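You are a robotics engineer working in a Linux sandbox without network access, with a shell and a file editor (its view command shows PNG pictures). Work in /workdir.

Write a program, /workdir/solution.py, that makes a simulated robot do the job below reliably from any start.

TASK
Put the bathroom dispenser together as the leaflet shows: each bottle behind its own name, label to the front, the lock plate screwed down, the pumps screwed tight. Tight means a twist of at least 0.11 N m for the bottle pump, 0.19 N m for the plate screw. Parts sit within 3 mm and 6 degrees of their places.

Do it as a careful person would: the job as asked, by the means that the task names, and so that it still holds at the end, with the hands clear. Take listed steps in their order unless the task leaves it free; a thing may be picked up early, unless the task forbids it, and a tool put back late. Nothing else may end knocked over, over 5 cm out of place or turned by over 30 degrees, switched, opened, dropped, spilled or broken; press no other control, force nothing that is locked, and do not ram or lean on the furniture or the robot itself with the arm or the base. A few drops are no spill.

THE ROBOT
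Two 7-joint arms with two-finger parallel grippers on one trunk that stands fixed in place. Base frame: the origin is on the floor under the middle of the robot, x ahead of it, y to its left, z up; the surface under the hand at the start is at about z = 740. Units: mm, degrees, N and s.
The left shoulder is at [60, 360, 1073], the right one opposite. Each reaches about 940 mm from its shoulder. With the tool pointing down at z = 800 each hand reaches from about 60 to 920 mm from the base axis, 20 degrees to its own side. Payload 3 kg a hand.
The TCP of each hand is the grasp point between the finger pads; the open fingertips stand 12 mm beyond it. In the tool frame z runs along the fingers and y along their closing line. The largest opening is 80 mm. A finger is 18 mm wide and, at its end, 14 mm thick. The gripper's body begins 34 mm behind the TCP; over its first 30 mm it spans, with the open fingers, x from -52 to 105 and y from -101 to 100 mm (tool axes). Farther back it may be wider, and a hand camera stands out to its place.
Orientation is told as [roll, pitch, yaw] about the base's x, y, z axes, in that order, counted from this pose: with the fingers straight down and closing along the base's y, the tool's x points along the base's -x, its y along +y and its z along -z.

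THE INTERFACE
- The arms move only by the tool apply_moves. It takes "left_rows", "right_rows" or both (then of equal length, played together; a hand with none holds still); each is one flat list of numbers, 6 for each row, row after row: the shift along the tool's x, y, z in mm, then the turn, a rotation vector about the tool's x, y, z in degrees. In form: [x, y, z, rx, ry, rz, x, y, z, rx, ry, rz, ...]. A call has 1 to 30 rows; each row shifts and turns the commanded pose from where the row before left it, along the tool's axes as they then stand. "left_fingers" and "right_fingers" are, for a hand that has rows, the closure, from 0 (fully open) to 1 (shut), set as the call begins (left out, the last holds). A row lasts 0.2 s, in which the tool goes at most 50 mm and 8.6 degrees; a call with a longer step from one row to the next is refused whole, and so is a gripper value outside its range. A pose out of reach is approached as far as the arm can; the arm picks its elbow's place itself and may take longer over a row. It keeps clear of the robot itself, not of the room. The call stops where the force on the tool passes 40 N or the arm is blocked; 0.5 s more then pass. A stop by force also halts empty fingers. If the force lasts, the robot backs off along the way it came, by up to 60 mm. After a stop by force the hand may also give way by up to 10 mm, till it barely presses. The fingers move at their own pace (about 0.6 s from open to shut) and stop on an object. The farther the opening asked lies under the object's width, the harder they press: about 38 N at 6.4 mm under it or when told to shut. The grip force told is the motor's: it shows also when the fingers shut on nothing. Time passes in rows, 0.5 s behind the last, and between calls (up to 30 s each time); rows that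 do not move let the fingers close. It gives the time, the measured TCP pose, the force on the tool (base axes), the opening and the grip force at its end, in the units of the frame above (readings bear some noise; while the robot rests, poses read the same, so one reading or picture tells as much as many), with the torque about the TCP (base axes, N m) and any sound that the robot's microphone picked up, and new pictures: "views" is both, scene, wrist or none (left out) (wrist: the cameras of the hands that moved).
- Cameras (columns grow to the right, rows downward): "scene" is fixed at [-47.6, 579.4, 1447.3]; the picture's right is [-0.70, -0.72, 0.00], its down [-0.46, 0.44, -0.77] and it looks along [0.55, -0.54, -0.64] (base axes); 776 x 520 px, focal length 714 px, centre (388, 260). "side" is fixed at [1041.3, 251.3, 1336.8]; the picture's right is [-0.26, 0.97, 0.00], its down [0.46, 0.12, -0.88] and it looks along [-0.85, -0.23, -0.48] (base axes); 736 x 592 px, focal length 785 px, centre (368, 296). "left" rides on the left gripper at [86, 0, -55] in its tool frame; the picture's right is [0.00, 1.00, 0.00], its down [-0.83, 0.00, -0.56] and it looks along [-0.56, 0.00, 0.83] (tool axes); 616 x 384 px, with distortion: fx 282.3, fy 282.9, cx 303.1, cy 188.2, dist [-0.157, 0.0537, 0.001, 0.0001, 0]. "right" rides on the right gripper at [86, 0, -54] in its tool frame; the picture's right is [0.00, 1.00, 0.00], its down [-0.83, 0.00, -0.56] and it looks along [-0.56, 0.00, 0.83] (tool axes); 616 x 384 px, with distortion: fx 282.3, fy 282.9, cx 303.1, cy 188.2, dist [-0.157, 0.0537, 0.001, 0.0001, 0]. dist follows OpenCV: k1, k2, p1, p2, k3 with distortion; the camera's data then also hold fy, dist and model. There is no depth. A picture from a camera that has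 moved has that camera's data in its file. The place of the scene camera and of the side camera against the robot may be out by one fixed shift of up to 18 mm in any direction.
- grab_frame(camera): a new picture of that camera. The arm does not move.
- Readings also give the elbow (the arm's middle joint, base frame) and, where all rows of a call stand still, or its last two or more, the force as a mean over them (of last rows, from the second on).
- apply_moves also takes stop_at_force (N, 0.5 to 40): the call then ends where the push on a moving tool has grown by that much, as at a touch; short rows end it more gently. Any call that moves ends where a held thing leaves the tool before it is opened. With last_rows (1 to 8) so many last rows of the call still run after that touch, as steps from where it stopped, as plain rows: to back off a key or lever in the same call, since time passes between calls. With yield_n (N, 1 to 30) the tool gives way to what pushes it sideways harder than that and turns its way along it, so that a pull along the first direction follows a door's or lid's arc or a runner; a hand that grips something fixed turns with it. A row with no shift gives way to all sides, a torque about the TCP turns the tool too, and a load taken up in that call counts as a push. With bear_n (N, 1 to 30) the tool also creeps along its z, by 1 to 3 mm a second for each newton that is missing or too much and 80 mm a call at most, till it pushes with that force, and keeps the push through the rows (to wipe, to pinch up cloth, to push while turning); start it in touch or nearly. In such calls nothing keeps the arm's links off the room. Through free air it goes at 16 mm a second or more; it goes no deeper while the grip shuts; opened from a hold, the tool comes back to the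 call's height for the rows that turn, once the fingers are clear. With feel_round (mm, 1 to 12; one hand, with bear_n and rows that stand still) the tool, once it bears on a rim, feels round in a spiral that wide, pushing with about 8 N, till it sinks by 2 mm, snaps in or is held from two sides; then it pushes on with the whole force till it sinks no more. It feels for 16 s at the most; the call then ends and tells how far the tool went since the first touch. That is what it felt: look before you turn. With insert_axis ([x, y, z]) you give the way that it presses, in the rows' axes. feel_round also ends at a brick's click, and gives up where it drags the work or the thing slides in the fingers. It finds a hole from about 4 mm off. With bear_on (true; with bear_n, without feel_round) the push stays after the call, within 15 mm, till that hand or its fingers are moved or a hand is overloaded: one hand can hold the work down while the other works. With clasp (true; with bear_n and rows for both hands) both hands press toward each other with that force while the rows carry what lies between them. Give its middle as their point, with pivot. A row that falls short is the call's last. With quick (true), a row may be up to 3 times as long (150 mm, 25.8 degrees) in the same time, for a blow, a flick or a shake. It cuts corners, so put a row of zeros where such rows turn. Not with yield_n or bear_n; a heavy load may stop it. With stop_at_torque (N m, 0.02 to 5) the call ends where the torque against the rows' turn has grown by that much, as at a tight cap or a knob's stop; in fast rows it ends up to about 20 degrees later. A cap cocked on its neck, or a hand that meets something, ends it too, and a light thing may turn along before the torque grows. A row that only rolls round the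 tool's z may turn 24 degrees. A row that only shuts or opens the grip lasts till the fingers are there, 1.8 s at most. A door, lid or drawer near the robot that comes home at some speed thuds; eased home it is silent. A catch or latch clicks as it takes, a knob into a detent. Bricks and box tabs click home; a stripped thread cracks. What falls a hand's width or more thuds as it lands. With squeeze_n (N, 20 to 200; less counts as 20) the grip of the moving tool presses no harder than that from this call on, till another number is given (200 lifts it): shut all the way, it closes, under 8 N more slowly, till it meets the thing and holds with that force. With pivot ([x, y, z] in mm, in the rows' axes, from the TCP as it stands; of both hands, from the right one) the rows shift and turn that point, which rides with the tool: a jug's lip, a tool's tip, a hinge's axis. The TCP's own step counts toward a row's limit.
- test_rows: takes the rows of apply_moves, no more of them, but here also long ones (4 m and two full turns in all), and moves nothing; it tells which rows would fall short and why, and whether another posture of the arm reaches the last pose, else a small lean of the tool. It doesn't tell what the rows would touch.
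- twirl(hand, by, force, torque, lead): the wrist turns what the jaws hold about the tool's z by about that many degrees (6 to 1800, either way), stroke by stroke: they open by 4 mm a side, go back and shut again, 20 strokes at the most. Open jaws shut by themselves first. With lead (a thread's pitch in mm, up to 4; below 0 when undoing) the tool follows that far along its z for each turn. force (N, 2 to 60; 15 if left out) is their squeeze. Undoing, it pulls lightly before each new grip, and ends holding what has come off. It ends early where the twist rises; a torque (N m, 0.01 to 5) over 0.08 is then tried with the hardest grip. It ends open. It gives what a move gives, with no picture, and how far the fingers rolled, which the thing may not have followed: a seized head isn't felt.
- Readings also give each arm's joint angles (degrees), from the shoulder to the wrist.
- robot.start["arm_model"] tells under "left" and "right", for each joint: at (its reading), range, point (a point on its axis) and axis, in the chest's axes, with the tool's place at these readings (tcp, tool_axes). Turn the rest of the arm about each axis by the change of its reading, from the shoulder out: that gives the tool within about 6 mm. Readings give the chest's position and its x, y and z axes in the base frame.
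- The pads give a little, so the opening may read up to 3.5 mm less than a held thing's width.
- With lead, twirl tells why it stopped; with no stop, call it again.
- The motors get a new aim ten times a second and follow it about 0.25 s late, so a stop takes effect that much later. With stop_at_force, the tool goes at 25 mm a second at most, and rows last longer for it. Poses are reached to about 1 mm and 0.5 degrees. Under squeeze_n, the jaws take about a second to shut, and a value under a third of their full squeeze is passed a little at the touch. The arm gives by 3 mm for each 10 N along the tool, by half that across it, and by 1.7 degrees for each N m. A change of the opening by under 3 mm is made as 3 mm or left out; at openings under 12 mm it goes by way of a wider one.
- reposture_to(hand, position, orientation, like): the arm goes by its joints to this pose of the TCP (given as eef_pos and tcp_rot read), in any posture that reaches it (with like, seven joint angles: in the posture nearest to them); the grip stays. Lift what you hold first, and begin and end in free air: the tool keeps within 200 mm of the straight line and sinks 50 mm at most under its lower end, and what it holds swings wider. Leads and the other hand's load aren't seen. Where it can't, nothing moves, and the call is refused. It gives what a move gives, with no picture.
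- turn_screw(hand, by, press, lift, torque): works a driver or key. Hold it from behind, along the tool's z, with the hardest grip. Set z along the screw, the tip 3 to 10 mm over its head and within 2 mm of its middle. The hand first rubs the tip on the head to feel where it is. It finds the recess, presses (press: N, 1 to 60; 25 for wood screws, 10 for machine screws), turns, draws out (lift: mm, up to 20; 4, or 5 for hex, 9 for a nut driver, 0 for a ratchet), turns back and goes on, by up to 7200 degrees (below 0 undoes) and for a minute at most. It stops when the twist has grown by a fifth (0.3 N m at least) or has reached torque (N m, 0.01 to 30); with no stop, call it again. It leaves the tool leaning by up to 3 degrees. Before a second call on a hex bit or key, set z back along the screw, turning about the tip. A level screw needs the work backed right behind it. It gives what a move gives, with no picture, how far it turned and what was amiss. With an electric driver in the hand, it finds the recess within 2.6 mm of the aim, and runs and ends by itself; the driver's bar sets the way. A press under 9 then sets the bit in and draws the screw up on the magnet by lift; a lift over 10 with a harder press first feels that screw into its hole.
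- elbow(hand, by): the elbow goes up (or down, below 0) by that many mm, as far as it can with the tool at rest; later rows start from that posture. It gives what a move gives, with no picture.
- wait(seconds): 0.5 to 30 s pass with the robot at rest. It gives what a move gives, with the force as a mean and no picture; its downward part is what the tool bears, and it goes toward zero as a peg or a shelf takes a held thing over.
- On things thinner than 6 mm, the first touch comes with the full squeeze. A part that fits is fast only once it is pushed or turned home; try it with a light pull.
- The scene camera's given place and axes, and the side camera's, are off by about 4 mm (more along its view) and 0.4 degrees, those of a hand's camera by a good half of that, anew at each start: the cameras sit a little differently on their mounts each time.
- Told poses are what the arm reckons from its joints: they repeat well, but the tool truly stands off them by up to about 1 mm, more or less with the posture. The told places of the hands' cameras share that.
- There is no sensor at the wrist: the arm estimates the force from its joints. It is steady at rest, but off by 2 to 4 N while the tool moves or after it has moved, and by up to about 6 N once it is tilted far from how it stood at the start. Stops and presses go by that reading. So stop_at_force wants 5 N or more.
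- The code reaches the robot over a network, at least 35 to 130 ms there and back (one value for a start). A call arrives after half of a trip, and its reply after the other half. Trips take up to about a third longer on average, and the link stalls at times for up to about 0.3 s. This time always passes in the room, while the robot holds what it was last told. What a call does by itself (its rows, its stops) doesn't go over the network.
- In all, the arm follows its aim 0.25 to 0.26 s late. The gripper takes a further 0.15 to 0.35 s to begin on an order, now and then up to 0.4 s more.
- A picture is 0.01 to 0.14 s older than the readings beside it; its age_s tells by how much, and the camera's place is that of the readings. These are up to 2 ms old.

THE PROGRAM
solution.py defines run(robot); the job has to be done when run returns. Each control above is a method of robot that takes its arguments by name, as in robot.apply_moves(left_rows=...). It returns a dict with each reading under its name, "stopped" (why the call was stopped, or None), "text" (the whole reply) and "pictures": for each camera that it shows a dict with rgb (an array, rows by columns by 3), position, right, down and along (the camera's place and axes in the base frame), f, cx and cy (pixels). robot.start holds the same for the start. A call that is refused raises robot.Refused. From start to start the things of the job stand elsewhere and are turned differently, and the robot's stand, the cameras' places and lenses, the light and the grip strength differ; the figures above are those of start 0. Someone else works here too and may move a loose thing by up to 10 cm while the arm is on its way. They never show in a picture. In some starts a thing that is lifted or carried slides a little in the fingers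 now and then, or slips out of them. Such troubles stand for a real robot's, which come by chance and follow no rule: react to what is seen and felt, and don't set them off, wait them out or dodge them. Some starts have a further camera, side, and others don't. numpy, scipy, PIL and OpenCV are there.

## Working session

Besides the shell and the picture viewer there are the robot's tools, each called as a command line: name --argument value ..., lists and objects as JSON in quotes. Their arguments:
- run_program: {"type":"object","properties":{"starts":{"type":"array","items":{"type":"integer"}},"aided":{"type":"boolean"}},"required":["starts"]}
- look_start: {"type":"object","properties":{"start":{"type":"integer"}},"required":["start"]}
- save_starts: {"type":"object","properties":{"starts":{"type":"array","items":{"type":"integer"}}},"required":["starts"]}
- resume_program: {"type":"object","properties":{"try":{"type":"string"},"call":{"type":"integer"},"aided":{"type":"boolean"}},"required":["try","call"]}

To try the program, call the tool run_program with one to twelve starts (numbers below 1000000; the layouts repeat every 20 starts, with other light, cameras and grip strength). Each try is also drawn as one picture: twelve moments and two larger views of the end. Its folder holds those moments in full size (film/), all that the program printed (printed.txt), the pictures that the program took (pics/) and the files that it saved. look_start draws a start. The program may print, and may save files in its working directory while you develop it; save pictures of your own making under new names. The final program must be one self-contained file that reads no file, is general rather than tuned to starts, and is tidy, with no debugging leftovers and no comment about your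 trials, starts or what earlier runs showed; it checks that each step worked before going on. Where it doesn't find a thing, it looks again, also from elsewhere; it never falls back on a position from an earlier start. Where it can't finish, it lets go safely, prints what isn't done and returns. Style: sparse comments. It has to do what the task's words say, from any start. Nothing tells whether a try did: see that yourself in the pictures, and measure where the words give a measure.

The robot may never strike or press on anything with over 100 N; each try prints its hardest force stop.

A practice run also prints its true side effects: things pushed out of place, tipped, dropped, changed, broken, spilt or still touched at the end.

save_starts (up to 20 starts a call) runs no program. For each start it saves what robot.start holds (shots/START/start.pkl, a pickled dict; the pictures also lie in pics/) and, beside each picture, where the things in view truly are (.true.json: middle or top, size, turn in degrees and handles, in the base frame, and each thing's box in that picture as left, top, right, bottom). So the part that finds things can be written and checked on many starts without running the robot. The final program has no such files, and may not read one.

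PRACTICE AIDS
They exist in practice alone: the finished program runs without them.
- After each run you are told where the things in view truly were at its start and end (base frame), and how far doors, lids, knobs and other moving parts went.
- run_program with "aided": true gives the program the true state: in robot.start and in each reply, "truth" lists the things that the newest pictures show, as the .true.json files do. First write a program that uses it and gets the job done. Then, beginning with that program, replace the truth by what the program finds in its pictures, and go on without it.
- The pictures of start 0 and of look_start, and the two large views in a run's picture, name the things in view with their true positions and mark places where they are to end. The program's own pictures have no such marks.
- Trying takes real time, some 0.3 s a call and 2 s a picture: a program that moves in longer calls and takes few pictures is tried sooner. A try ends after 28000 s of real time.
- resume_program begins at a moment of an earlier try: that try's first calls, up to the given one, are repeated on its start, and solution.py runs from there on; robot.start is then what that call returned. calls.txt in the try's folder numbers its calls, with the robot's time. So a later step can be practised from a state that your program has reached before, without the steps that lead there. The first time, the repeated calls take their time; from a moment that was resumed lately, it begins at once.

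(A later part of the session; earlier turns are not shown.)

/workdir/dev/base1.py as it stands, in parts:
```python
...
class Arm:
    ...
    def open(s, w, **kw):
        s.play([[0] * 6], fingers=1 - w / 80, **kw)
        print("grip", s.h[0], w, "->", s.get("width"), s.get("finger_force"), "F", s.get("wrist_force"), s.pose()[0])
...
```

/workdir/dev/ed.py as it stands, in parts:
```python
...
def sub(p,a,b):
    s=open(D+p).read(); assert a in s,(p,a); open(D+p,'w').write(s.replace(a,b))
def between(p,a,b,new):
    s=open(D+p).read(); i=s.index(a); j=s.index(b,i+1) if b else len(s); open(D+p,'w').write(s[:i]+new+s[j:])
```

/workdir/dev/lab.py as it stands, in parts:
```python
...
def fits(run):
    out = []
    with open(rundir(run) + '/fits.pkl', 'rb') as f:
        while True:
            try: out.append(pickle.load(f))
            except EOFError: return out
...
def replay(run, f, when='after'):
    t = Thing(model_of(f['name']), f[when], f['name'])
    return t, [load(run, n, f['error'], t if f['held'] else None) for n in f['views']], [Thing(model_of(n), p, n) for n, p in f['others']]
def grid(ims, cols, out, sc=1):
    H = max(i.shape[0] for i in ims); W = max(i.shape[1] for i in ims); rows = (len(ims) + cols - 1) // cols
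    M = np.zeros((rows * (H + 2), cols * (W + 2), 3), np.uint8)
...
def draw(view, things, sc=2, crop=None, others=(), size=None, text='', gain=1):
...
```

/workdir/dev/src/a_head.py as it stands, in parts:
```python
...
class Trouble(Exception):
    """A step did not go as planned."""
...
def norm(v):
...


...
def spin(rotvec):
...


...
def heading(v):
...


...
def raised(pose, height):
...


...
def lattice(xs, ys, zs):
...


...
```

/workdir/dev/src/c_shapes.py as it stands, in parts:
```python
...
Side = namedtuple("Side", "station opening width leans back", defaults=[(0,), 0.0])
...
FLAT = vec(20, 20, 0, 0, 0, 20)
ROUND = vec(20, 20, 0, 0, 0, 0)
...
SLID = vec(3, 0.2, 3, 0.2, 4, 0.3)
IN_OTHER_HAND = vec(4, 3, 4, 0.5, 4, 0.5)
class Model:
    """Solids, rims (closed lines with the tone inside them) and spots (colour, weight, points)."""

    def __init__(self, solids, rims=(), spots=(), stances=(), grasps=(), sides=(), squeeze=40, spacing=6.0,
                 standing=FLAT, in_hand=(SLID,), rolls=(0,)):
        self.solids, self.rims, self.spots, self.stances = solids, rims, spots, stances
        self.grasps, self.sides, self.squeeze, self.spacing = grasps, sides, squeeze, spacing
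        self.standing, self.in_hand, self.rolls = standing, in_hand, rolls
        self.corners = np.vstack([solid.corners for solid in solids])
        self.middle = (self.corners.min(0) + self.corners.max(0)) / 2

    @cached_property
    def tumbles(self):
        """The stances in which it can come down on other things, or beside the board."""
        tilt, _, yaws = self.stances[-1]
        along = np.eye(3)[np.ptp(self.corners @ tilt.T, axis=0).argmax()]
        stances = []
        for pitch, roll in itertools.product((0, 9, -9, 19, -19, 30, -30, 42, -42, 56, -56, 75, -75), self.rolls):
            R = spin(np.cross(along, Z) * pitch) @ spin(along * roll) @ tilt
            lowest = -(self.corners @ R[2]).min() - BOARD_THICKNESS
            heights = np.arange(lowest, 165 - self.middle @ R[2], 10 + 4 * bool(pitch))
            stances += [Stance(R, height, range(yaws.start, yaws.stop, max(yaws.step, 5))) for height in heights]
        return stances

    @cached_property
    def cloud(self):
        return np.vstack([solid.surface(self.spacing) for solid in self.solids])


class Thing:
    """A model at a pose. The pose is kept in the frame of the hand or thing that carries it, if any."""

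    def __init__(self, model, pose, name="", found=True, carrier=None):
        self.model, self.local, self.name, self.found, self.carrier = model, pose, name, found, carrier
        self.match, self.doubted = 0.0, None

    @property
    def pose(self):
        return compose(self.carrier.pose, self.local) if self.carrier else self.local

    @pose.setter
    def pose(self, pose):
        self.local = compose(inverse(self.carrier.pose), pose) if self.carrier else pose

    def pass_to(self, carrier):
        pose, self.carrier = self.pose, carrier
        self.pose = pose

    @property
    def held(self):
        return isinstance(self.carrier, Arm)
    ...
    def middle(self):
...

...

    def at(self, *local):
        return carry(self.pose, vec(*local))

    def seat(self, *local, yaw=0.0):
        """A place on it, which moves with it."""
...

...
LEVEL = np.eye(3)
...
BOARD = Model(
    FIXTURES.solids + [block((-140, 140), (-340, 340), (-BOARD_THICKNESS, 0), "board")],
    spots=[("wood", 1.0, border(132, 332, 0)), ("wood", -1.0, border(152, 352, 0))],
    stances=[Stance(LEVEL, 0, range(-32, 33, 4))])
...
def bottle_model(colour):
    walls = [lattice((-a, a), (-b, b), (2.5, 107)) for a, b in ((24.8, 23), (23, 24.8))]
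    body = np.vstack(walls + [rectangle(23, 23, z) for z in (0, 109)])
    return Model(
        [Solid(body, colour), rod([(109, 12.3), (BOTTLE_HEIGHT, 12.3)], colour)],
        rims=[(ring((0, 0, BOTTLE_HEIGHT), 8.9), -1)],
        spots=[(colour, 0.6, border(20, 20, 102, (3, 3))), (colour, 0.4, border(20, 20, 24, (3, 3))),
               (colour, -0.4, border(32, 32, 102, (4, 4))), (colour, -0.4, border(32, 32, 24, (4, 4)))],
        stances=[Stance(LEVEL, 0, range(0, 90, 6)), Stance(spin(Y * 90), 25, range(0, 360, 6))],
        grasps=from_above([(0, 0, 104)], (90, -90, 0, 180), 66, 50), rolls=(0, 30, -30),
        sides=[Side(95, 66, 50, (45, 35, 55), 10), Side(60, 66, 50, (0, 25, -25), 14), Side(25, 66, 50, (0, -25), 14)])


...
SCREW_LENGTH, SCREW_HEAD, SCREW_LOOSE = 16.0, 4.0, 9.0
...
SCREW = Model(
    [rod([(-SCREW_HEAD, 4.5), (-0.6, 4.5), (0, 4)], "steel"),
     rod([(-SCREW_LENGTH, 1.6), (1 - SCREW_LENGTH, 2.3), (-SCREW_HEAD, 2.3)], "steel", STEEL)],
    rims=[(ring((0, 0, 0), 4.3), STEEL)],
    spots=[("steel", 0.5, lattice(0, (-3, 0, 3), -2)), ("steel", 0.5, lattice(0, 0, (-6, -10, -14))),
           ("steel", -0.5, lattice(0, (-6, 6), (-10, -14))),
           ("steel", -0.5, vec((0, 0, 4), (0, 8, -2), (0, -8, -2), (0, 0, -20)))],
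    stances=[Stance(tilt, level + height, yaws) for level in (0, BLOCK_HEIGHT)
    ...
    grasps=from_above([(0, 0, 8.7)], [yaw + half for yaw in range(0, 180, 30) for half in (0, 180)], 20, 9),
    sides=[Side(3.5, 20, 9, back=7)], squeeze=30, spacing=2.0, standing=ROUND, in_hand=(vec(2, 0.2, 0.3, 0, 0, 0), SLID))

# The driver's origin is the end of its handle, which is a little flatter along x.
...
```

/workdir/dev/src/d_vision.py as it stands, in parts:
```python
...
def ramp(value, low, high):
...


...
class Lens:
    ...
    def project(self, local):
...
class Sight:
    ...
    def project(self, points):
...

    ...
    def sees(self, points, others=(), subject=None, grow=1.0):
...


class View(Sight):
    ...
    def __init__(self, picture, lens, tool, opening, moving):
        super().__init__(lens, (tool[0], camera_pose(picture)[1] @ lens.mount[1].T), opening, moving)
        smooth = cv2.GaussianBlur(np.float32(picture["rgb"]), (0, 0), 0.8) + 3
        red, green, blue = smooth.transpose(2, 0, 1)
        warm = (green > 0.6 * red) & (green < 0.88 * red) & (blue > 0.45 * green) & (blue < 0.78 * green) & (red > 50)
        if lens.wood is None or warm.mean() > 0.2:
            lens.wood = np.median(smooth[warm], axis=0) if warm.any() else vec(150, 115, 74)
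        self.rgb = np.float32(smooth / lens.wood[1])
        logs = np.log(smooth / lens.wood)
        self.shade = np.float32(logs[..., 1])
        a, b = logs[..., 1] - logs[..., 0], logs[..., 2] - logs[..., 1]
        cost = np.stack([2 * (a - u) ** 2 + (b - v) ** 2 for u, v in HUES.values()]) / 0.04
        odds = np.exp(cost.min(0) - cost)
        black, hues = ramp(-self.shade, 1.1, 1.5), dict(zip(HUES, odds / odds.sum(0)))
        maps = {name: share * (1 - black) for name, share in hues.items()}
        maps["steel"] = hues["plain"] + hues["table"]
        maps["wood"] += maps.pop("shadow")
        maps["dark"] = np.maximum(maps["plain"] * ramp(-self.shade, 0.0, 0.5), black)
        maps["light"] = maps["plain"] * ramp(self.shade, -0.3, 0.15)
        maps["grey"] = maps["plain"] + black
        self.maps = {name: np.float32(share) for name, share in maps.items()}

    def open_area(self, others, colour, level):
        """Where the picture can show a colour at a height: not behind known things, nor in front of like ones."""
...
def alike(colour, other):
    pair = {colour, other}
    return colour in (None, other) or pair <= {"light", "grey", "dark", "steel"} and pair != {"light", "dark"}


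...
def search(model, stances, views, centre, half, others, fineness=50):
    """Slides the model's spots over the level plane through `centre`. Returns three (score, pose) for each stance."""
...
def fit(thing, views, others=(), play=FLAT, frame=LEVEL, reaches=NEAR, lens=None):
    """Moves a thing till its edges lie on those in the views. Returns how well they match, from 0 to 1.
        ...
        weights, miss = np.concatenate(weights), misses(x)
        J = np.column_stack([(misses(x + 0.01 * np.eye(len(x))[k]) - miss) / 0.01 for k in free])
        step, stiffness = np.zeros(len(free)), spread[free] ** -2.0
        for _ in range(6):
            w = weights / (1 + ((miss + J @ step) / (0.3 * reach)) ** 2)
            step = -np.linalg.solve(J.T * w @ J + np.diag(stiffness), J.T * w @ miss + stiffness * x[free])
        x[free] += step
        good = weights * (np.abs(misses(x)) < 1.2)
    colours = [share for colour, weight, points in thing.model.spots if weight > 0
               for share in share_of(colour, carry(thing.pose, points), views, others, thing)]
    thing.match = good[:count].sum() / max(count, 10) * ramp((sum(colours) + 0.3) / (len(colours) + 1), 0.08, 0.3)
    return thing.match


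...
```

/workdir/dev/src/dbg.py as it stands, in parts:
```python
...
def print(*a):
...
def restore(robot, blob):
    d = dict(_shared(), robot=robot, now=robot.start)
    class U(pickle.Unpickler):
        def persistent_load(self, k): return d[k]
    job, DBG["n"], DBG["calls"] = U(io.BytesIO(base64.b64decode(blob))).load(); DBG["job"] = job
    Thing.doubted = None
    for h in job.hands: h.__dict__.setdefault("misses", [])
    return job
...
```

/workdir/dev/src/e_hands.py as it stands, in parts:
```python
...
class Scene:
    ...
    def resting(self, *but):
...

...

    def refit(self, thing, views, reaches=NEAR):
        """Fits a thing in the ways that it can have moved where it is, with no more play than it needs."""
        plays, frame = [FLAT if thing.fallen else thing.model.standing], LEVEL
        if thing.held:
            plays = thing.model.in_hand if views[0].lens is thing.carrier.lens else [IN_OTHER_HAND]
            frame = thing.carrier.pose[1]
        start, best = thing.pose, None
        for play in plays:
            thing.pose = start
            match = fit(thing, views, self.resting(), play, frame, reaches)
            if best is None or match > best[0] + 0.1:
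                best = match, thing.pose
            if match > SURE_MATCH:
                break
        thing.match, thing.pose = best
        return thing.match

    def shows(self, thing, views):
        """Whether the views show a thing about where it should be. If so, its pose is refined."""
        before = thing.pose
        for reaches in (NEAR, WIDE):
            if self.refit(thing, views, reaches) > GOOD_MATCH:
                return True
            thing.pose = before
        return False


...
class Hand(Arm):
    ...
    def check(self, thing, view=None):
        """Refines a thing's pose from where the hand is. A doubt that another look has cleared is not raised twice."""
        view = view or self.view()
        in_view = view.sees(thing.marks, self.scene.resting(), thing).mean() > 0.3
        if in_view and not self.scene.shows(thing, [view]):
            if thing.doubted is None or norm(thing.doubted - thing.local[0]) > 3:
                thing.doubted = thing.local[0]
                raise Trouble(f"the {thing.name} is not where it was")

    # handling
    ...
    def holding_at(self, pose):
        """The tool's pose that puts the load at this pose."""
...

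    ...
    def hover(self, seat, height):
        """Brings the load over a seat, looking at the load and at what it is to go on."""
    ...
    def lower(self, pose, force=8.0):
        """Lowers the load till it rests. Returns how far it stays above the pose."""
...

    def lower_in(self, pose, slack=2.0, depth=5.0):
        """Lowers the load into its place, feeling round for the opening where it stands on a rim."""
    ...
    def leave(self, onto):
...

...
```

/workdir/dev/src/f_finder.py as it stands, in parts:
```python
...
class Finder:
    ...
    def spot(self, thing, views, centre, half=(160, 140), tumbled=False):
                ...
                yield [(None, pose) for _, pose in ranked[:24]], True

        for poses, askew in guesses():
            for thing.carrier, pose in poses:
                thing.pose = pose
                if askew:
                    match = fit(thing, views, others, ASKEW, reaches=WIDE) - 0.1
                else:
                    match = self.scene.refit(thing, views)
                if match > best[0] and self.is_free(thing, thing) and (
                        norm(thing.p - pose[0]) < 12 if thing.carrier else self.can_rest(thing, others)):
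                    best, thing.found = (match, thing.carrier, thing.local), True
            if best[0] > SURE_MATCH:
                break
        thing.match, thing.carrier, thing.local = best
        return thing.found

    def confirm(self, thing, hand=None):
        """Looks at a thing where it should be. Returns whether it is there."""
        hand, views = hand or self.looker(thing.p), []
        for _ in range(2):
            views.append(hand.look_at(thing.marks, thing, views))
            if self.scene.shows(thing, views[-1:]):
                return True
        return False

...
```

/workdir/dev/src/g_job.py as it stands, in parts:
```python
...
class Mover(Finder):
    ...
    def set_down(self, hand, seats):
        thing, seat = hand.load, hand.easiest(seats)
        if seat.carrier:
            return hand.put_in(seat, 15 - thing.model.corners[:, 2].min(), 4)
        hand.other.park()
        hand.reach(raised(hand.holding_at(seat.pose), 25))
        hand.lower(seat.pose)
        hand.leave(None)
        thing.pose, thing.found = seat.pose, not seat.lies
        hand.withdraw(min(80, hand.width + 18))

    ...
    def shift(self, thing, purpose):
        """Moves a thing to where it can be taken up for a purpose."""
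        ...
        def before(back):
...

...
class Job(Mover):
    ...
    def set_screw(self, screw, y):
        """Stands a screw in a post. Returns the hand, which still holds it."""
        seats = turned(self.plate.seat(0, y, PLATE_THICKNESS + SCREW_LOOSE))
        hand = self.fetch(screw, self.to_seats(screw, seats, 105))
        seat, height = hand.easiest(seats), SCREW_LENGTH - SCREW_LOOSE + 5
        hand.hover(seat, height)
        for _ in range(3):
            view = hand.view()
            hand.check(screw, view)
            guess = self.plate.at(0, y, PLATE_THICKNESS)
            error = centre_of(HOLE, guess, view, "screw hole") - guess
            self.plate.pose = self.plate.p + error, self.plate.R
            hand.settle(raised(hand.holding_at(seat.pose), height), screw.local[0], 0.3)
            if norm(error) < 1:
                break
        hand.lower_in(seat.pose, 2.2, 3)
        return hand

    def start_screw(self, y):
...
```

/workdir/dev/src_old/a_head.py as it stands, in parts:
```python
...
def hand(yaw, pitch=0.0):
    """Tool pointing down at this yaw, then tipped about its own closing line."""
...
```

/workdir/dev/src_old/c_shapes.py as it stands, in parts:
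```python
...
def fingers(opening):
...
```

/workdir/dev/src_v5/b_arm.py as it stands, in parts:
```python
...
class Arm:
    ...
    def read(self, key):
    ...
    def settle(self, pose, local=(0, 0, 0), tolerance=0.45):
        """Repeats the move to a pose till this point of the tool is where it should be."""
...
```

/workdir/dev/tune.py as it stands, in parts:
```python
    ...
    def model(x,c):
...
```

```bash
cd /workdir; cat dev/lab.py dev/show.py; ls runs | tail -30 | tr '\n' ' '; grep -n "screw" runs/038_start49/log.txt | head -24 | cut -c1-170
```

```text
# offline bench: loads the sources and the views and fits that a dev run saved
import os; os.environ['OMP_NUM_THREADS']='1'; os.environ['OPENBLAS_NUM_THREADS']='1'
import glob, pickle, sys, time
import numpy as np
np.set_printoptions(suppress=True, precision=2, linewidth=220)
SRC = sorted(glob.glob('/workdir/dev/src/[a-z]_*.py'))
exec(compile(''.join(open(f).read() for f in SRC), 'src', 'exec'), globals())
def model_of(name):
    if name.endswith(' bottle'): return BOTTLES[name[:-7]]
    return {'board': BOARD, 'stands': FIXTURES, 'leaflet': LEAFLET, 'holder': HOLDER, 'lock plate': PLATE, 'screwdriver': DRIVER, 'screw': SCREW, 'pump': PUMP, 'post': POST_TOP, 'neck': MOUTH, 'screw hole': HOLE}[name]
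def rundir(r): return sorted(glob.glob(f'/workdir/runs/{r}*'))[-1] if '_' in str(r) else sorted(glob.glob(f'/workdir/runs/*_start{r}'))[-1]
def fits(run):
    out = []
    with open(rundir(run) + '/fits.pkl', 'rb') as f:
        while True:
            try: out.append(pickle.load(f))
            except EOFError: return out
def load(run, n, error=None, subject=None):
    d = pickle.load(open(f'{rundir(run)}/v{n:03d}.pkl', 'rb')); pic = dict(d['pic'], rgb=cv2.imread(f'{rundir(run)}/v{n:03d}.png')[:, :, ::-1].copy())
    lens = Lens(pic, d['tool']); lens.mount, lens.wood, lens.error = d['mount'], d['wood'], d['error'] if error is None else error
    moving = {Thing(gripper(round(d['other'][1])), d['other'][0]): d['other'][0]}
    for name, pose in d['loads']: moving[subject if subject is not None and subject.name == name else Thing(model_of(name), pose, name)] = pose
    v = View(pic, lens, d['tool'], d['width'], moving); v.raw, v.n, v.truth = pic['rgb'], n, d['truth']
    return v
def replay(run, f, when='after'):
    t = Thing(model_of(f['name']), f[when], f['name'])
    return t, [load(run, n, f['error'], t if f['held'] else None) for n in f['views']], [Thing(model_of(n), p, n) for n, p in f['others']]
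def grid(ims, cols, out, sc=1):
    H = max(i.shape[0] for i in ims); W = max(i.shape[1] for i in ims); rows = (len(ims) + cols - 1) // cols
    M = np.zeros((rows * (H + 2), cols * (W + 2), 3), np.uint8)
    for k, i in enumerate(ims):
        if i.ndim == 2: i = np.dstack([i] * 3)
        M[k // cols * (H + 2):k // cols * (H + 2) + i.shape[0], k % cols * (W + 2):k % cols * (W + 2) + i.shape[1]] = i
    if sc != 1: M = cv2.resize(M, None, fx=sc, fy=sc, interpolation=cv2.INTER_AREA if sc < 1 else cv2.INTER_CUBIC)
    cv2.imwrite('/workdir/viz/' + out, M[:, :, ::-1])
def draw(view, things, sc=2, crop=None, others=(), size=None, text='', gain=1):
    im = cv2.resize(np.uint8(np.clip(view.raw * float(gain), 0, 255)), None, fx=sc, fy=sc, interpolation=cv2.INTER_CUBIC)
    for t in things:
        P, n, tone = outline(t, view, [o for o in (*things, *others) if o is not t])
        for u, k in zip(view.project(carry(t.pose, P)), tone):
            cv2.circle(im, tuple(np.int32(((u + .5) * sc - .5) * 16)), 14, {0: (255, 0, 255), 1: (255, 0, 0), -1: (0, 255, 255), 2: (0, 255, 0), 3: (255, 0, 0)}[int(k)], -1, cv2.LINE_AA, 4)
    if crop is not None:
        u = np.int32(view.project(vec(*crop)) * sc); w, h = size or (300, 300)
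        im = np.pad(im, ((2000, 2000), (2000, 2000), (0, 0)))[2000 + u[1] - h // 2:2000 + u[1] + h // 2, 2000 + u[0] - w // 2:2000 + u[0] + w // 2]
    im = np.ascontiguousarray(im[::-1, ::-1])
    if text: cv2.putText(im, text, (3, 14), cv2.FONT_HERSHEY_SIMPLEX, 0.45, (255, 255, 255), 1, cv2.LINE_AA)
    return im
def classes(view):
    col = dict(wood=(150, 100, 40), table=(150, 220, 200), green=(0, 200, 0), orange=(255, 100, 0), yellow=(255, 255, 0), dark=(0, 0, 200), light=(255, 255, 255))
    return np.uint8(np.clip(sum(view.maps[k][..., None] * vec(*c) for k, c in col.items()), 0, 255) * (0.5 + 0.5 * view.open_area([])[..., None]))[::-1, ::-1]
def resid(thing, view, others=(), reach=2):
    p, o, t = outline(thing, view, others); px = view.project(carry(thing.pose, p)); off, s = nearest_edges(view, px, o, t, reach)
    return p, off * np.linalg.norm(carry(thing.pose, p) - view.eye[0], axis=1) / 282, s
# show.py run view[:name] ... : overlays of the fits made on those views
exec(open('/workdir/dev/lab.py').read())
run=sys.argv[1]; F=fits(run); ims=[]; sc=float(os.environ.get('SC',1)); size=os.environ.get('SIZE'); gain=float(os.environ.get('GAIN',1))
for a in sys.argv[2:]:
    n,_,name=a.partition(':'); n=int(n)
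    fs=[f for f in F if n in f['views'] and name in f['name']]
    if not fs: ims.append(draw(load(run,n),[],sc=sc,text=str(n),gain=gain)); continue
    last={f['name']:f for f in fs}; ts=[]; 
    held=[f for f in last.values() if f['held']]
    T={k:Thing(model_of(k),f['after'],k) for k,f in last.items()}
    v=load(run,n,fs[-1]['error'],T[held[0]['name']] if held else None)
    o=[Thing(model_of(k),p,k) for k,p in fs[-1]['others'] if k not in T or (k in('screw','pump'))]
    t=T[fs[-1]['name']]
    at=t.at(*eval(os.environ['AT'])) if 'AT' in os.environ else t.middle
    ims.append(draw(v,list(T.values()) if not os.environ.get('RAW') else [],sc=sc,others=o,crop=at if size else None,size=size and tuple(map(int,size.split('x'))),text='%d %s'%(n,' '.join('%s %.2f'%(k[:6],f['match']) for k,f in last.items())),gain=gain))
grid(ims,int(os.environ.get('COLS',2)),'m1.png')
022_start25 023_start25 023_start26 024_start37 025_start25 025_start26 026_start25 026_start26 027_start25 028_start26 029_start26 030_start26 031_start26 032_start26 033_start26 034_start41 034_start42 034_start43 034_start45 034_start46 034_start56 035_start42 036_start46 037_start40 037_start44 037_start47 037_start49 038_start47 038_start49 039_start49 58:  78 # spot screwdriver    call 35
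59:  78   fit screwdrive m0.72 v11,12,13,14,15,16 [428.5 -58.  766.9] yaw -90.1 tilt 92.8 d [-0.3  3.7  0. ] 0.1  | err   0.3   0.1  -3.0 tyaw 0 tilt 0
60:  78 # spot screw    call 35
61:  78   fit screw      m0.93 v11,12,13,14,15,16 [428.3 -15.4 770.1] yaw 0.1 tilt 0.0 d [ 0.  -0.4  0. ] 0.0  | err   0.3  -0.4   0.1 tyaw 0 tilt 0
62:  78   fit screw      m0.00 v11,12,13,14,15,16 [431.4  46.1 770.1] yaw 0.1 tilt 0.0 d [3.2 1.  0. ] 0.0  | err -15.6 -41.9   8.1 tyaw 34 tilt 77
63:  78 # spot screw    call 35
64:  78   fit screw      m0.00 v11,12,13,14,15,16 [431.4  46.1 770.1] yaw 0.1 tilt 0.0 d [3.2 1.  0. ] 0.0  | err -15.6 -41.9   8.1 tyaw 34 tilt 77
65:  78   fit screw      m0.19 v11,12,13,14,15,16 [669.5 -31.5 766.1] yaw 90.0 tilt 0.0 d [0.2 1.4 0. ] 0.0  | err 241.5 -16.5  -3.9 tyaw 0 tilt 0
66:  78   fit screw      m0.36 v11,12,13,14,15,16 [ 671.8 -114.4  755.3] yaw -80.2 tilt 78.0 d [-2.  -9.5  0. ] 8.2  | err 242.5 -91.7  -8.3 tyaw 0 tilt 0
67:  78   fit screw      m0.08 v11,12,13,14,15,16 [666.3 142.7 782.1] yaw 90.0 tilt 0.0 d [ 1.5 -1.4  0. ] 0.0  | err 219.3  54.7  20.1 tyaw 34 tilt 77
68:  78   fit screw      m0.25 v11,12,13,14,15,16 [667.4 -23.5 771.3] yaw 101.4 tilt 78.0 d [ 2.5 -1.1  0. ] 6.6  | err 240.9 -16.2   7.7 tyaw 0 tilt 0
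69:  78   fit screw      m0.16 v11,12,13,14,15,16 [669.3 161.9 766.1] yaw 90.0 tilt 0.0 d [1.5 2.8 0. ] 0.0  | err 222.3  73.9   4.1 tyaw 34 tilt 77
70:  78   fit screw      m0.33 v11,12,13,14,15,16 [ 671.9 -122.4  755.3] yaw -80.3 tilt 78.0 d [ -1.9 -10.    0. ] 8.3  | err 242.6 -99.7  -8.3 tyaw 0 tilt 0
71:  78   fit screw      m0.08 v11,12,13,14,15,16 [666.  156.1 782.1] yaw 90.0 tilt 0.0 d [ 1.2 -1.5  0. ] 0.0  | err 219.0  68.1  20.1 tyaw 34 tilt 77
72:  78   fit screw      m0.10 v11,12,13,14,15,16 [662.5 157.5 771.3] yaw -109.2 tilt 78.0 d [-2.3  1.4  0. ] 1.2  | err 218.1  76.9  15.7 tyaw 34 tilt 77
73:  78   fit screw      m0.26 v11,12,13,14,15,16 [670.  -93.4 766.1] yaw 90.0 tilt 0.0 d [ 0.7 -0.5  0. ] 0.0  | err 242.0 -78.4  -3.9 tyaw 0 tilt 0
74:  78   fit screw      m0.25 v11,12,13,14,15,16 [669.7 145.3 755.3] yaw -89.5 tilt 78.0 d [1.9 1.2 0. ] 18.5  | err 222.6  65.1  -0.3 tyaw 34 tilt 77
75:  78   fit screw      m0.26 v11,12,13,14,15,16 [666.3 101.4 782.1] yaw 90.0 tilt 0.0 d [ 1.5 -0.8  0. ] 0.0  | err 219.3  13.4  20.1 tyaw 34 tilt 77
76:  78   fit screw      m0.30 v11,12,13,14,15,16 [667.4 -30.5 771.3] yaw -107.4 tilt 78.0 d [ 4.1 -0.6  0. ] 12.6  | err 241.8  -8.0   7.7 tyaw 0 tilt 0
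235: 302 ===== put in the right screw call 181
236: 302 # start_screw  call 181
237: 302   plan screw ('2.65', 'right', 'yaw 0') 0.1s
238: 302 # find screw call 181
240: 304   fit screw      m1.00 v48 [426.9 -15.  770.1] yaw 0.1 tilt 0.0 d [-1.4  0.4  0. ] 0.0  | err  -1.1  -0.0   0.1 tyaw 0 tilt 0
```

```bash
cd /workdir; cat > dev/t23.py <<'E'
exec(open('/workdir/dev/lab.py').read())
run='038_start49'; F=fits(run); f=[f for f in F if f['name']=='screw'][2]
t,views,others=replay(run,f)
ims=[]
for v in views[3:]:
    ims.append(draw(v,[],sc=4,crop=(447,88,755),size=(300,220),text=str(v.n)))
for v in views[3:]:
    u=np.int32(v.project(vec(447,88,755))); m=np.pad(v.maps['steel'],100)[100+u[1]-27:100+u[1]+28,100+u[0]-37:100+u[0]+38]
    ims.append(cv2.resize(np.uint8(m[::-1,::-1]*255),(300,220),interpolation=cv2.INTER_NEAREST))
for v in views[3:]:
    ims.append(cv2.resize(np.uint8(v.maps['steel'][::-1,::-1]*255*(0.4+0.6*v.open_area(others,'steel',755)[::-1,::-1])),(300,187),interpolation=cv2.INTER_AREA))
grid(ims,3,'m1.png')
E
python3 dev/t23.py
```

```text
(no output)
```

View /workdir/viz/m1.png

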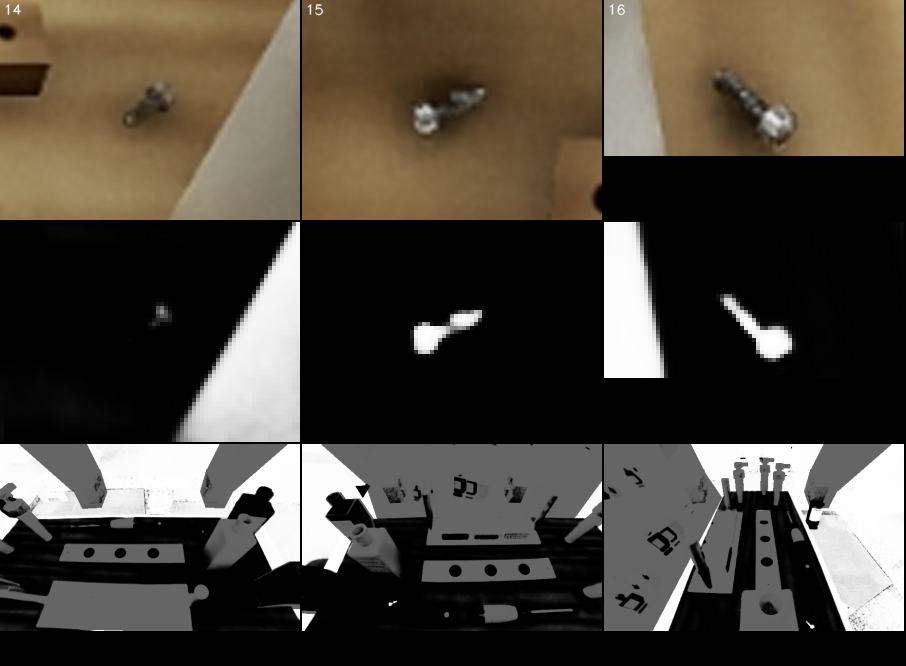

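```bash
cd /workdir; cp -r dev/src dev/src_v6; cat > dev/t24.py <<'E'
exec(open('/workdir/dev/lab.py').read())
# search for lying screws in recorded scans; replay of screw fits
def truth_pose(q):
    return vec(*q['centre'])
for run in ('038_start49','037_start44','037_start49'):
    try: F=fits(run)
    except Exception as e: print(run,e); continue
    seen=set()
    for f in F:
        if f['name']=='screw' and len(f['views'])>=3 and tuple(f['views']) not in seen and not f['held']:
            seen.add(tuple(f['views']))
            t,views,others=replay(run,f)
            T=[q for v in views for q in v.truth if 'screw' in q['name'] and 'driver' not in q['name'] and q['tilt']>40]
            if not T or len(seen)>5: continue
            c=vec(*T[-1]['centre'])
            if sum(v.sees(c[None],others)[0] for v in views)==0: continue
            B=[o for o in others if o.name=='stands'][0]
            centre=B.at(0,70 if len(seen)==1 else np.clip((c-B.p)[1]-60,-220,220),0)
            R=search(SCREW,SCREW.stances,views,centre,(160,190),others)
            rows=[]
            for k,st in enumerate(R):
                for s,pose in st:
                    t.pose=pose; m=fit(t,views,others,FLAT if t.fallen else ROUND)
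                    rows.append((s,m,k,norm((t.middle-c)[:2]),t.middle[2]))
            print(run,f['views'],c,'seen by',sum(v.sees(c[None],others)[0] for v in views))
            print('   ',' | '.join('s%.2f m%.2f k%d d%.0f'%r[:4] for r in sorted(rows,key=lambda r:-r[1])[:6]))
E
python3 dev/t24.py
python3 - <<'E'
exec(open('/workdir/dev/ed.py').read())
sub('d_vision.py','''        maps["steel"] = hues["plain"] + hues["table"]
''','''        maps["steel"] = ramp(a + b, 0.06, 0.36) * (1 - hues["green"])
''')
sub('d_vision.py','''    pair = {colour, other}
    return colour in (None, other) or pair <=''','''    pair = {colour, other}
    return colour is None or colour == other != "wood" or pair <=''')
sub('c_shapes.py','''           ("steel", -0.5, lattice(0, (-6, 6), (-10, -14))),
           ("steel", -0.5, vec((0, 0, 4), (0, 8, -2), (0, -8, -2), (0, 0, -20)))],''','''           ("wood", 1.0, lattice(0, (-7, 7), (-10, -14))),
           ("wood", 1.0, vec((0, 0, 6), (0, 9, -2), (0, -9, -2), (0, 0, -22)))],''')
sub('d_vision.py','''for colour, weight, points in thing.model.spots if weight > 0
''','''for colour, weight, points in thing.model.spots if weight > 0 and (colour != "wood" or thing.model is BOARD)
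''')
E
echo; python3 dev/t24.py
```

```text
038_start49 [11, 12, 13, 14, 15, 16] [447.  88. 754.] seen by 5
    s0.68 m0.63 k3 d111 | s0.61 m0.50 k3 d100 | s0.64 m0.36 k1 d296 | s0.62 m0.33 k1 d302 | s0.52 m0.26 k0 d288 | s0.48 m0.26 k2 d220
038_start49 [54, 55, 56] [446.  88. 753.] seen by 3
    s0.64 m0.30 k1 d255 | s0.63 m0.23 k1 d238 | s0.65 m0.22 k3 d302 | s0.57 m0.22 k0 d259 | s0.65 m0.21 k0 d303 | s0.65 m0.21 k2 d305
038_start49 [57, 58, 59] [446.  88. 753.] seen by 3
    s0.40 m0.53 k2 d195 | s0.56 m0.40 k3 d193 | s0.52 m0.37 k0 d192 | s0.53 m0.33 k3 d193 | s0.47 m0.32 k1 d247 | s0.51 m0.32 k1 d247
038_start49 [64, 65, 66] [446.  88. 753.] seen by 2
    s0.47 m0.86 k1 d11 | s0.40 m0.61 k0 d144 | s0.53 m0.59 k3 d123 | s0.56 m0.56 k3 d129 | s0.53 m0.51 k1 d108 | s0.45 m0.37 k0 d109
038_start49 [67, 68, 69] [446.  88. 753.] seen by 3
    s0.39 m0.38 k2 d170 | s0.49 m0.35 k1 d247 | s0.47 m0.32 k3 d227 | s0.50 m0.31 k1 d250 | s0.51 m0.31 k3 d224 | s0.52 m0.30 k1 d246

038_start49 [11, 12, 13, 14, 15, 16] [447.  88. 754.] seen by 5
    s2.63 m0.62 k3 d111 | s2.55 m0.56 k3 d110 | s2.47 m0.56 k1 d1 | s2.55 m0.55 k3 d101 | s2.36 m0.47 k1 d10 | s2.30 m0.46 k1 d2
038_start49 [54, 55, 56] [446.  88. 753.] seen by 3
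    s2.59 m0.73 k1 d1 | s2.52 m0.58 k1 d15 | s2.45 m0.52 k1 d5 | s2.31 m0.51 k0 d4 | s2.43 m0.47 k0 d2 | s2.23 m0.38 k3 d7
038_start49 [57, 58, 59] [446.  88. 753.] seen by 3
    s2.50 m0.81 k1 d1 | s2.50 m0.61 k1 d14 | s2.40 m0.58 k1 d4 | s2.38 m0.49 k0 d3 | s2.26 m0.39 k3 d194 | s2.28 m0.35 k3 d192
038_start49 [64, 65, 66] [446.  88. 753.] seen by 2
    s2.46 m0.90 k1 d1 | s2.44 m0.88 k1 d11 | s2.50 m0.85 k1 d11 | s2.18 m0.57 k3 d37 | s2.17 m0.52 k0 d6 | s2.19 m0.51 k3 d25
038_start49 [67, 68, 69] [446.  88. 753.] seen by 3
    s2.41 m0.74 k1 d1 | s2.39 m0.52 k0 d4 | s2.32 m0.50 k1 d8 | s2.34 m0.49 k1 d10 | s2.30 m0.42 k3 d190 | s2.29 m0.37 k3 d190
```

```bash
cd /workdir; python3 - <<'E'
exec(open('/workdir/dev/ed.py').read())
sub('c_shapes.py','''    """Solids, rims (closed lines with the tone inside them) and spots (colour, weight, points)."""

    def __init__(self, solids, rims=(), spots=(), stances=(), grasps=(), sides=(), squeeze=40, spacing=6.0,
                 standing=FLAT, in_hand=(SLID,), rolls=(0,)):''','''    """Solids, rims (closed lines with the tone inside them) and spots (colour, weight, points).

    Lying down, it looks much the same when it is turned end for end about one of its `pivots`.
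    """

    def __init__(self, solids, rims=(), spots=(), stances=(), grasps=(), sides=(), squeeze=40, spacing=6.0,
                 standing=FLAT, in_hand=(SLID,), rolls=(0,), pivots=()):''')
sub('c_shapes.py','self.standing, self.in_hand, self.rolls = standing, in_hand, rolls','self.standing, self.in_hand, self.rolls, self.pivots = standing, in_hand, rolls, pivots')
sub('c_shapes.py','''66, 50), rolls=(0, 30, -30),''','''66, 50), rolls=(0, 30, -30), pivots=(54.5,),''')
sub('c_shapes.py','''sides=[Side(3.5, 20, 9, back=7)], squeeze=30, spacing=2.0, standing=ROUND, in_hand=(vec(2, 0.2, 0.3, 0, 0, 0), SLID))''','''sides=[Side(3.5, 20, 9, back=7)], squeeze=30, spacing=2.0, standing=ROUND,
    in_hand=(vec(2, 0.2, 0.3, 0, 0, 0), SLID), pivots=(-2, -8))''')
sub('c_shapes.py','''    def at(self, *local):''','''    @property
    def twins(self):
        half = spin(Z * 180)
        pivots = [self.at(0, 0, z) for z in self.model.pivots if self.lies and not self.held]
        return [(pivot + half @ (self.p - pivot), half @ self.R) for pivot in pivots]

    def at(self, *local):''')
sub('c_shapes.py','''        self.match, self.doubted = 0.0, None
''','''        self.match, self.doubted, self.phantoms = 0.0, None, []
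''')
between('e_hands.py','    def refit(self','    def shows(self','''    def refit(self, thing, views, reaches=NEAR):
        """Fits a thing in the ways that it can have moved where it is, with no more play than it needs."""
        plays, frame = [FLAT if thing.fallen else thing.model.standing], LEVEL
        if thing.held:
            plays = thing.model.in_hand if views[0].lens is thing.carrier.lens else [IN_OTHER_HAND]
            frame = thing.carrier.pose[1] @ spin(Y * heading(thing.local[1][::-2, 2]))
        start, best = thing.pose, (-np.inf, None)
        for play in plays:
            if best[0] < SURE_MATCH:
                thing.pose = start
                match = fit(thing, views, self.resting(), play, frame, reaches)
                best = (match, thing.pose) if match > best[0] + 0.1 else best
        thing.pose = best[1]
        for thing.pose in thing.twins if best[0] > GOOD_MATCH / 2 else ():
            match = fit(thing, views, self.resting(), FLAT, LEVEL, reaches)
            best = (match, thing.pose) if match > best[0] + 0.02 else best
        thing.match, thing.pose = best
        return thing.match

''')
sub('e_hands.py','''        view = view or self.view()
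        in_view = view.sees(thing.marks, self.scene.resting(), thing).mean() > 0.3
        if in_view and not self.scene.shows(thing, [view]):
            if thing.doubted is None or norm(thing.doubted - thing.local[0]) > 3:
                thing.doubted = thing.local[0]
                raise Trouble(f"the {thing.name} is not where it was")
''','''        view, axis = view or self.view(), thing.R[:, 2]
        in_view = view.sees(thing.marks, self.scene.resting(), thing).mean() > 0.3
        if in_view and not self.scene.shows(thing, [view]):
            if thing.doubted is None or norm(thing.doubted - thing.local[0]) > 3:
                thing.doubted = thing.local[0]
                thing.phantoms += [thing.middle] * (thing.carrier is None)
                raise Trouble(f"the {thing.name} is not where it was")
        if axis @ thing.R[:, 2] < 0:
            raise Trouble(f"the {thing.name} lies the other way round")
''')
sub('f_finder.py','''                    match = self.scene.refit(thing, views)
''','''                    match = self.scene.refit(thing, views)
                match -= 0.2 * thing.suspect
''')
sub('f_finder.py','''            if self.scene.shows(thing, views[-1:]):
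''','''            if self.scene.shows(thing, views[-1:]) and thing.match > GOOD_MATCH + 0.2 * thing.suspect:
''')
sub('c_shapes.py','''    @property
    def twins(self):''','''    @property
    def suspect(self):
        """Whether it is at a place where a closer look has missed it before."""
        return any(norm(self.middle - phantom) < 8 for phantom in self.phantoms)

    @property
    def twins(self):''')
sub('g_job.py','''        hand.lower(seat.pose)
        hand.leave(None)
''','''        if hand.lower(seat.pose) > 8 and not seat.lies:
            raise Trouble(f"the {thing.name} does not come to stand on the board")
        hand.leave(None)
''')
sub('g_job.py','''        hand.hover(seat, height)
        for _ in range(3):
            view = hand.view()
            hand.check(screw, view)''','''        hand.hover(seat, height)
        if screw.crosswise:
            self.gauge_screw(hand, screw, seat, height)
        for _ in range(3):
            view = hand.view()
            hand.check(screw, view)''')
sub('g_job.py','''        hand.lower_in(seat.pose, 2.2, 3)
        return hand
''','''        hand.lower_in(seat.pose, 1 if screw.crosswise else 2.2, 3)
        return hand

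    def gauge_screw(self, hand, screw, seat, height):
        """Touches the plate beside the hole, which tells how far the screw stands out of the fingers."""
        beside = seat.p + 9 * hand.aim[1][:, 1] + Z * (SCREW_LENGTH - SCREW_LOOSE), seat.R
        hand.go(raised(hand.holding_at(beside), 5))
        screw.pose = raised(screw.pose, -hand.lower(beside))
        hand.shift(Z * 5)
        hand.settle(raised(hand.holding_at(seat.pose), height), screw.local[0])
''')
sub('dbg.py','''    Thing.doubted = None
''','''    for t in job.scene.things: t.__dict__.setdefault("phantoms", [])
''')
E
dev/res.sh 038_start49 217
```

```text
2309 solution.py
```

resume_program --try "038_start49" --call 217 --aided true

```text
start 49: the program ran to its end; ended at 918 s after 195 calls; force stops 0; side effects: bathset screw0 is still touched; picture: runs/040_start49/film.png
truly, at the start (base frame, mm): shampoo dispenser bottle middle [449.0, 175.0, 817.0], turned 82.0 degrees; shower gel dispenser bottle middle [598.0, 190.0, 817.0], turned -90.0 degrees; lotion dispenser bottle middle [518.0, 105.0, 817.0], turned -90.0 degrees; lock plate middle [508.0, -100.0, 764.0], turned -90.0 degrees; bottle pump middle [451.0, -305.0, 823.0], turned -90.0 degrees; bottle pump middle [491.0, -395.0, 823.0], turned -90.0 degrees; bottle pump middle [581.0, -325.0, 823.0], turned -90.0 degrees; plate screw middle [447.0, 88.0, 754.0], turned -56.0 degrees; plate screw middle [428.0, -15.0, 762.0], turned -90.0 degrees; cross screwdriver middle [428.0, -160.0, 765.0], turned -90.0 degrees; dispenser job board middle [528.0, -100.0, 800.0], turned -90.0 degrees; dispenser holder middle [613.0, -100.0, 811.0], turned -90.0 degrees; dispenser leaflet middle [785.0, -100.0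, 873.0], turned -90.0 degrees
truly, at the end (base frame, mm): shampoo dispenser bottle middle [619.0, -31.0, 829.0], turned -92.0 degrees; shower gel dispenser bottle middle [618.0, -101.0, 829.0], turned -91.0 degrees; lotion dispenser bottle middle [616.0, -171.0, 829.0], turned -91.0 degrees; lock plate middle [618.0, -102.0, 875.0], turned -91.0 degrees; bottle pump middle [455.0, -307.0, 823.0], turned -88.0 degrees; bottle pump middle [497.0, -396.0, 823.0], turned -95.0 degrees; bottle pump middle [585.0, -326.0, 823.0], turned -89.0 degrees; plate screw middle [498.0, 142.0, 973.0], turned -117.0 degrees; plate screw middle [615.0, -223.0, 874.0], turned -58.0 degrees; dispenser job board middle [530.0, -101.0, 800.0], turned -89.0 degrees; dispenser holder middle [618.0, -101.0, 811.0], turned -91.0 degrees; cross screwdriver middle [416.0, -163.0, 765.0], turned -87.0 degrees; dispenser leaflet middle [785.0, -100.0, 873.0], turned -90.0 degrees
Could not put in the left screw: the screw is not where it was.
Could not put in the left screw: the left arm was stopped: stopped in row 3 (left hand): the held thing left the tool; the commanded pose is now the measured one.
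Could not put in the left screw: no hand can get at the screw.
Could not put in the left screw: no hand can get at the screw.
Could not put in the left screw: the left arm was stopped: stopped in row 3 (left hand): the held thing left the tool; the commanded pose is now the measured one.
Could not put in the left screw: the screw does not come to rest in its place.
Could not take stock: the left hand can't put the screw in its place.
Could not put in the left screw: the left hand can't put the screw in its place.
Could not put in the left screw: the left hand can't put the screw in its place.
Not done: put in the left screw 10
```

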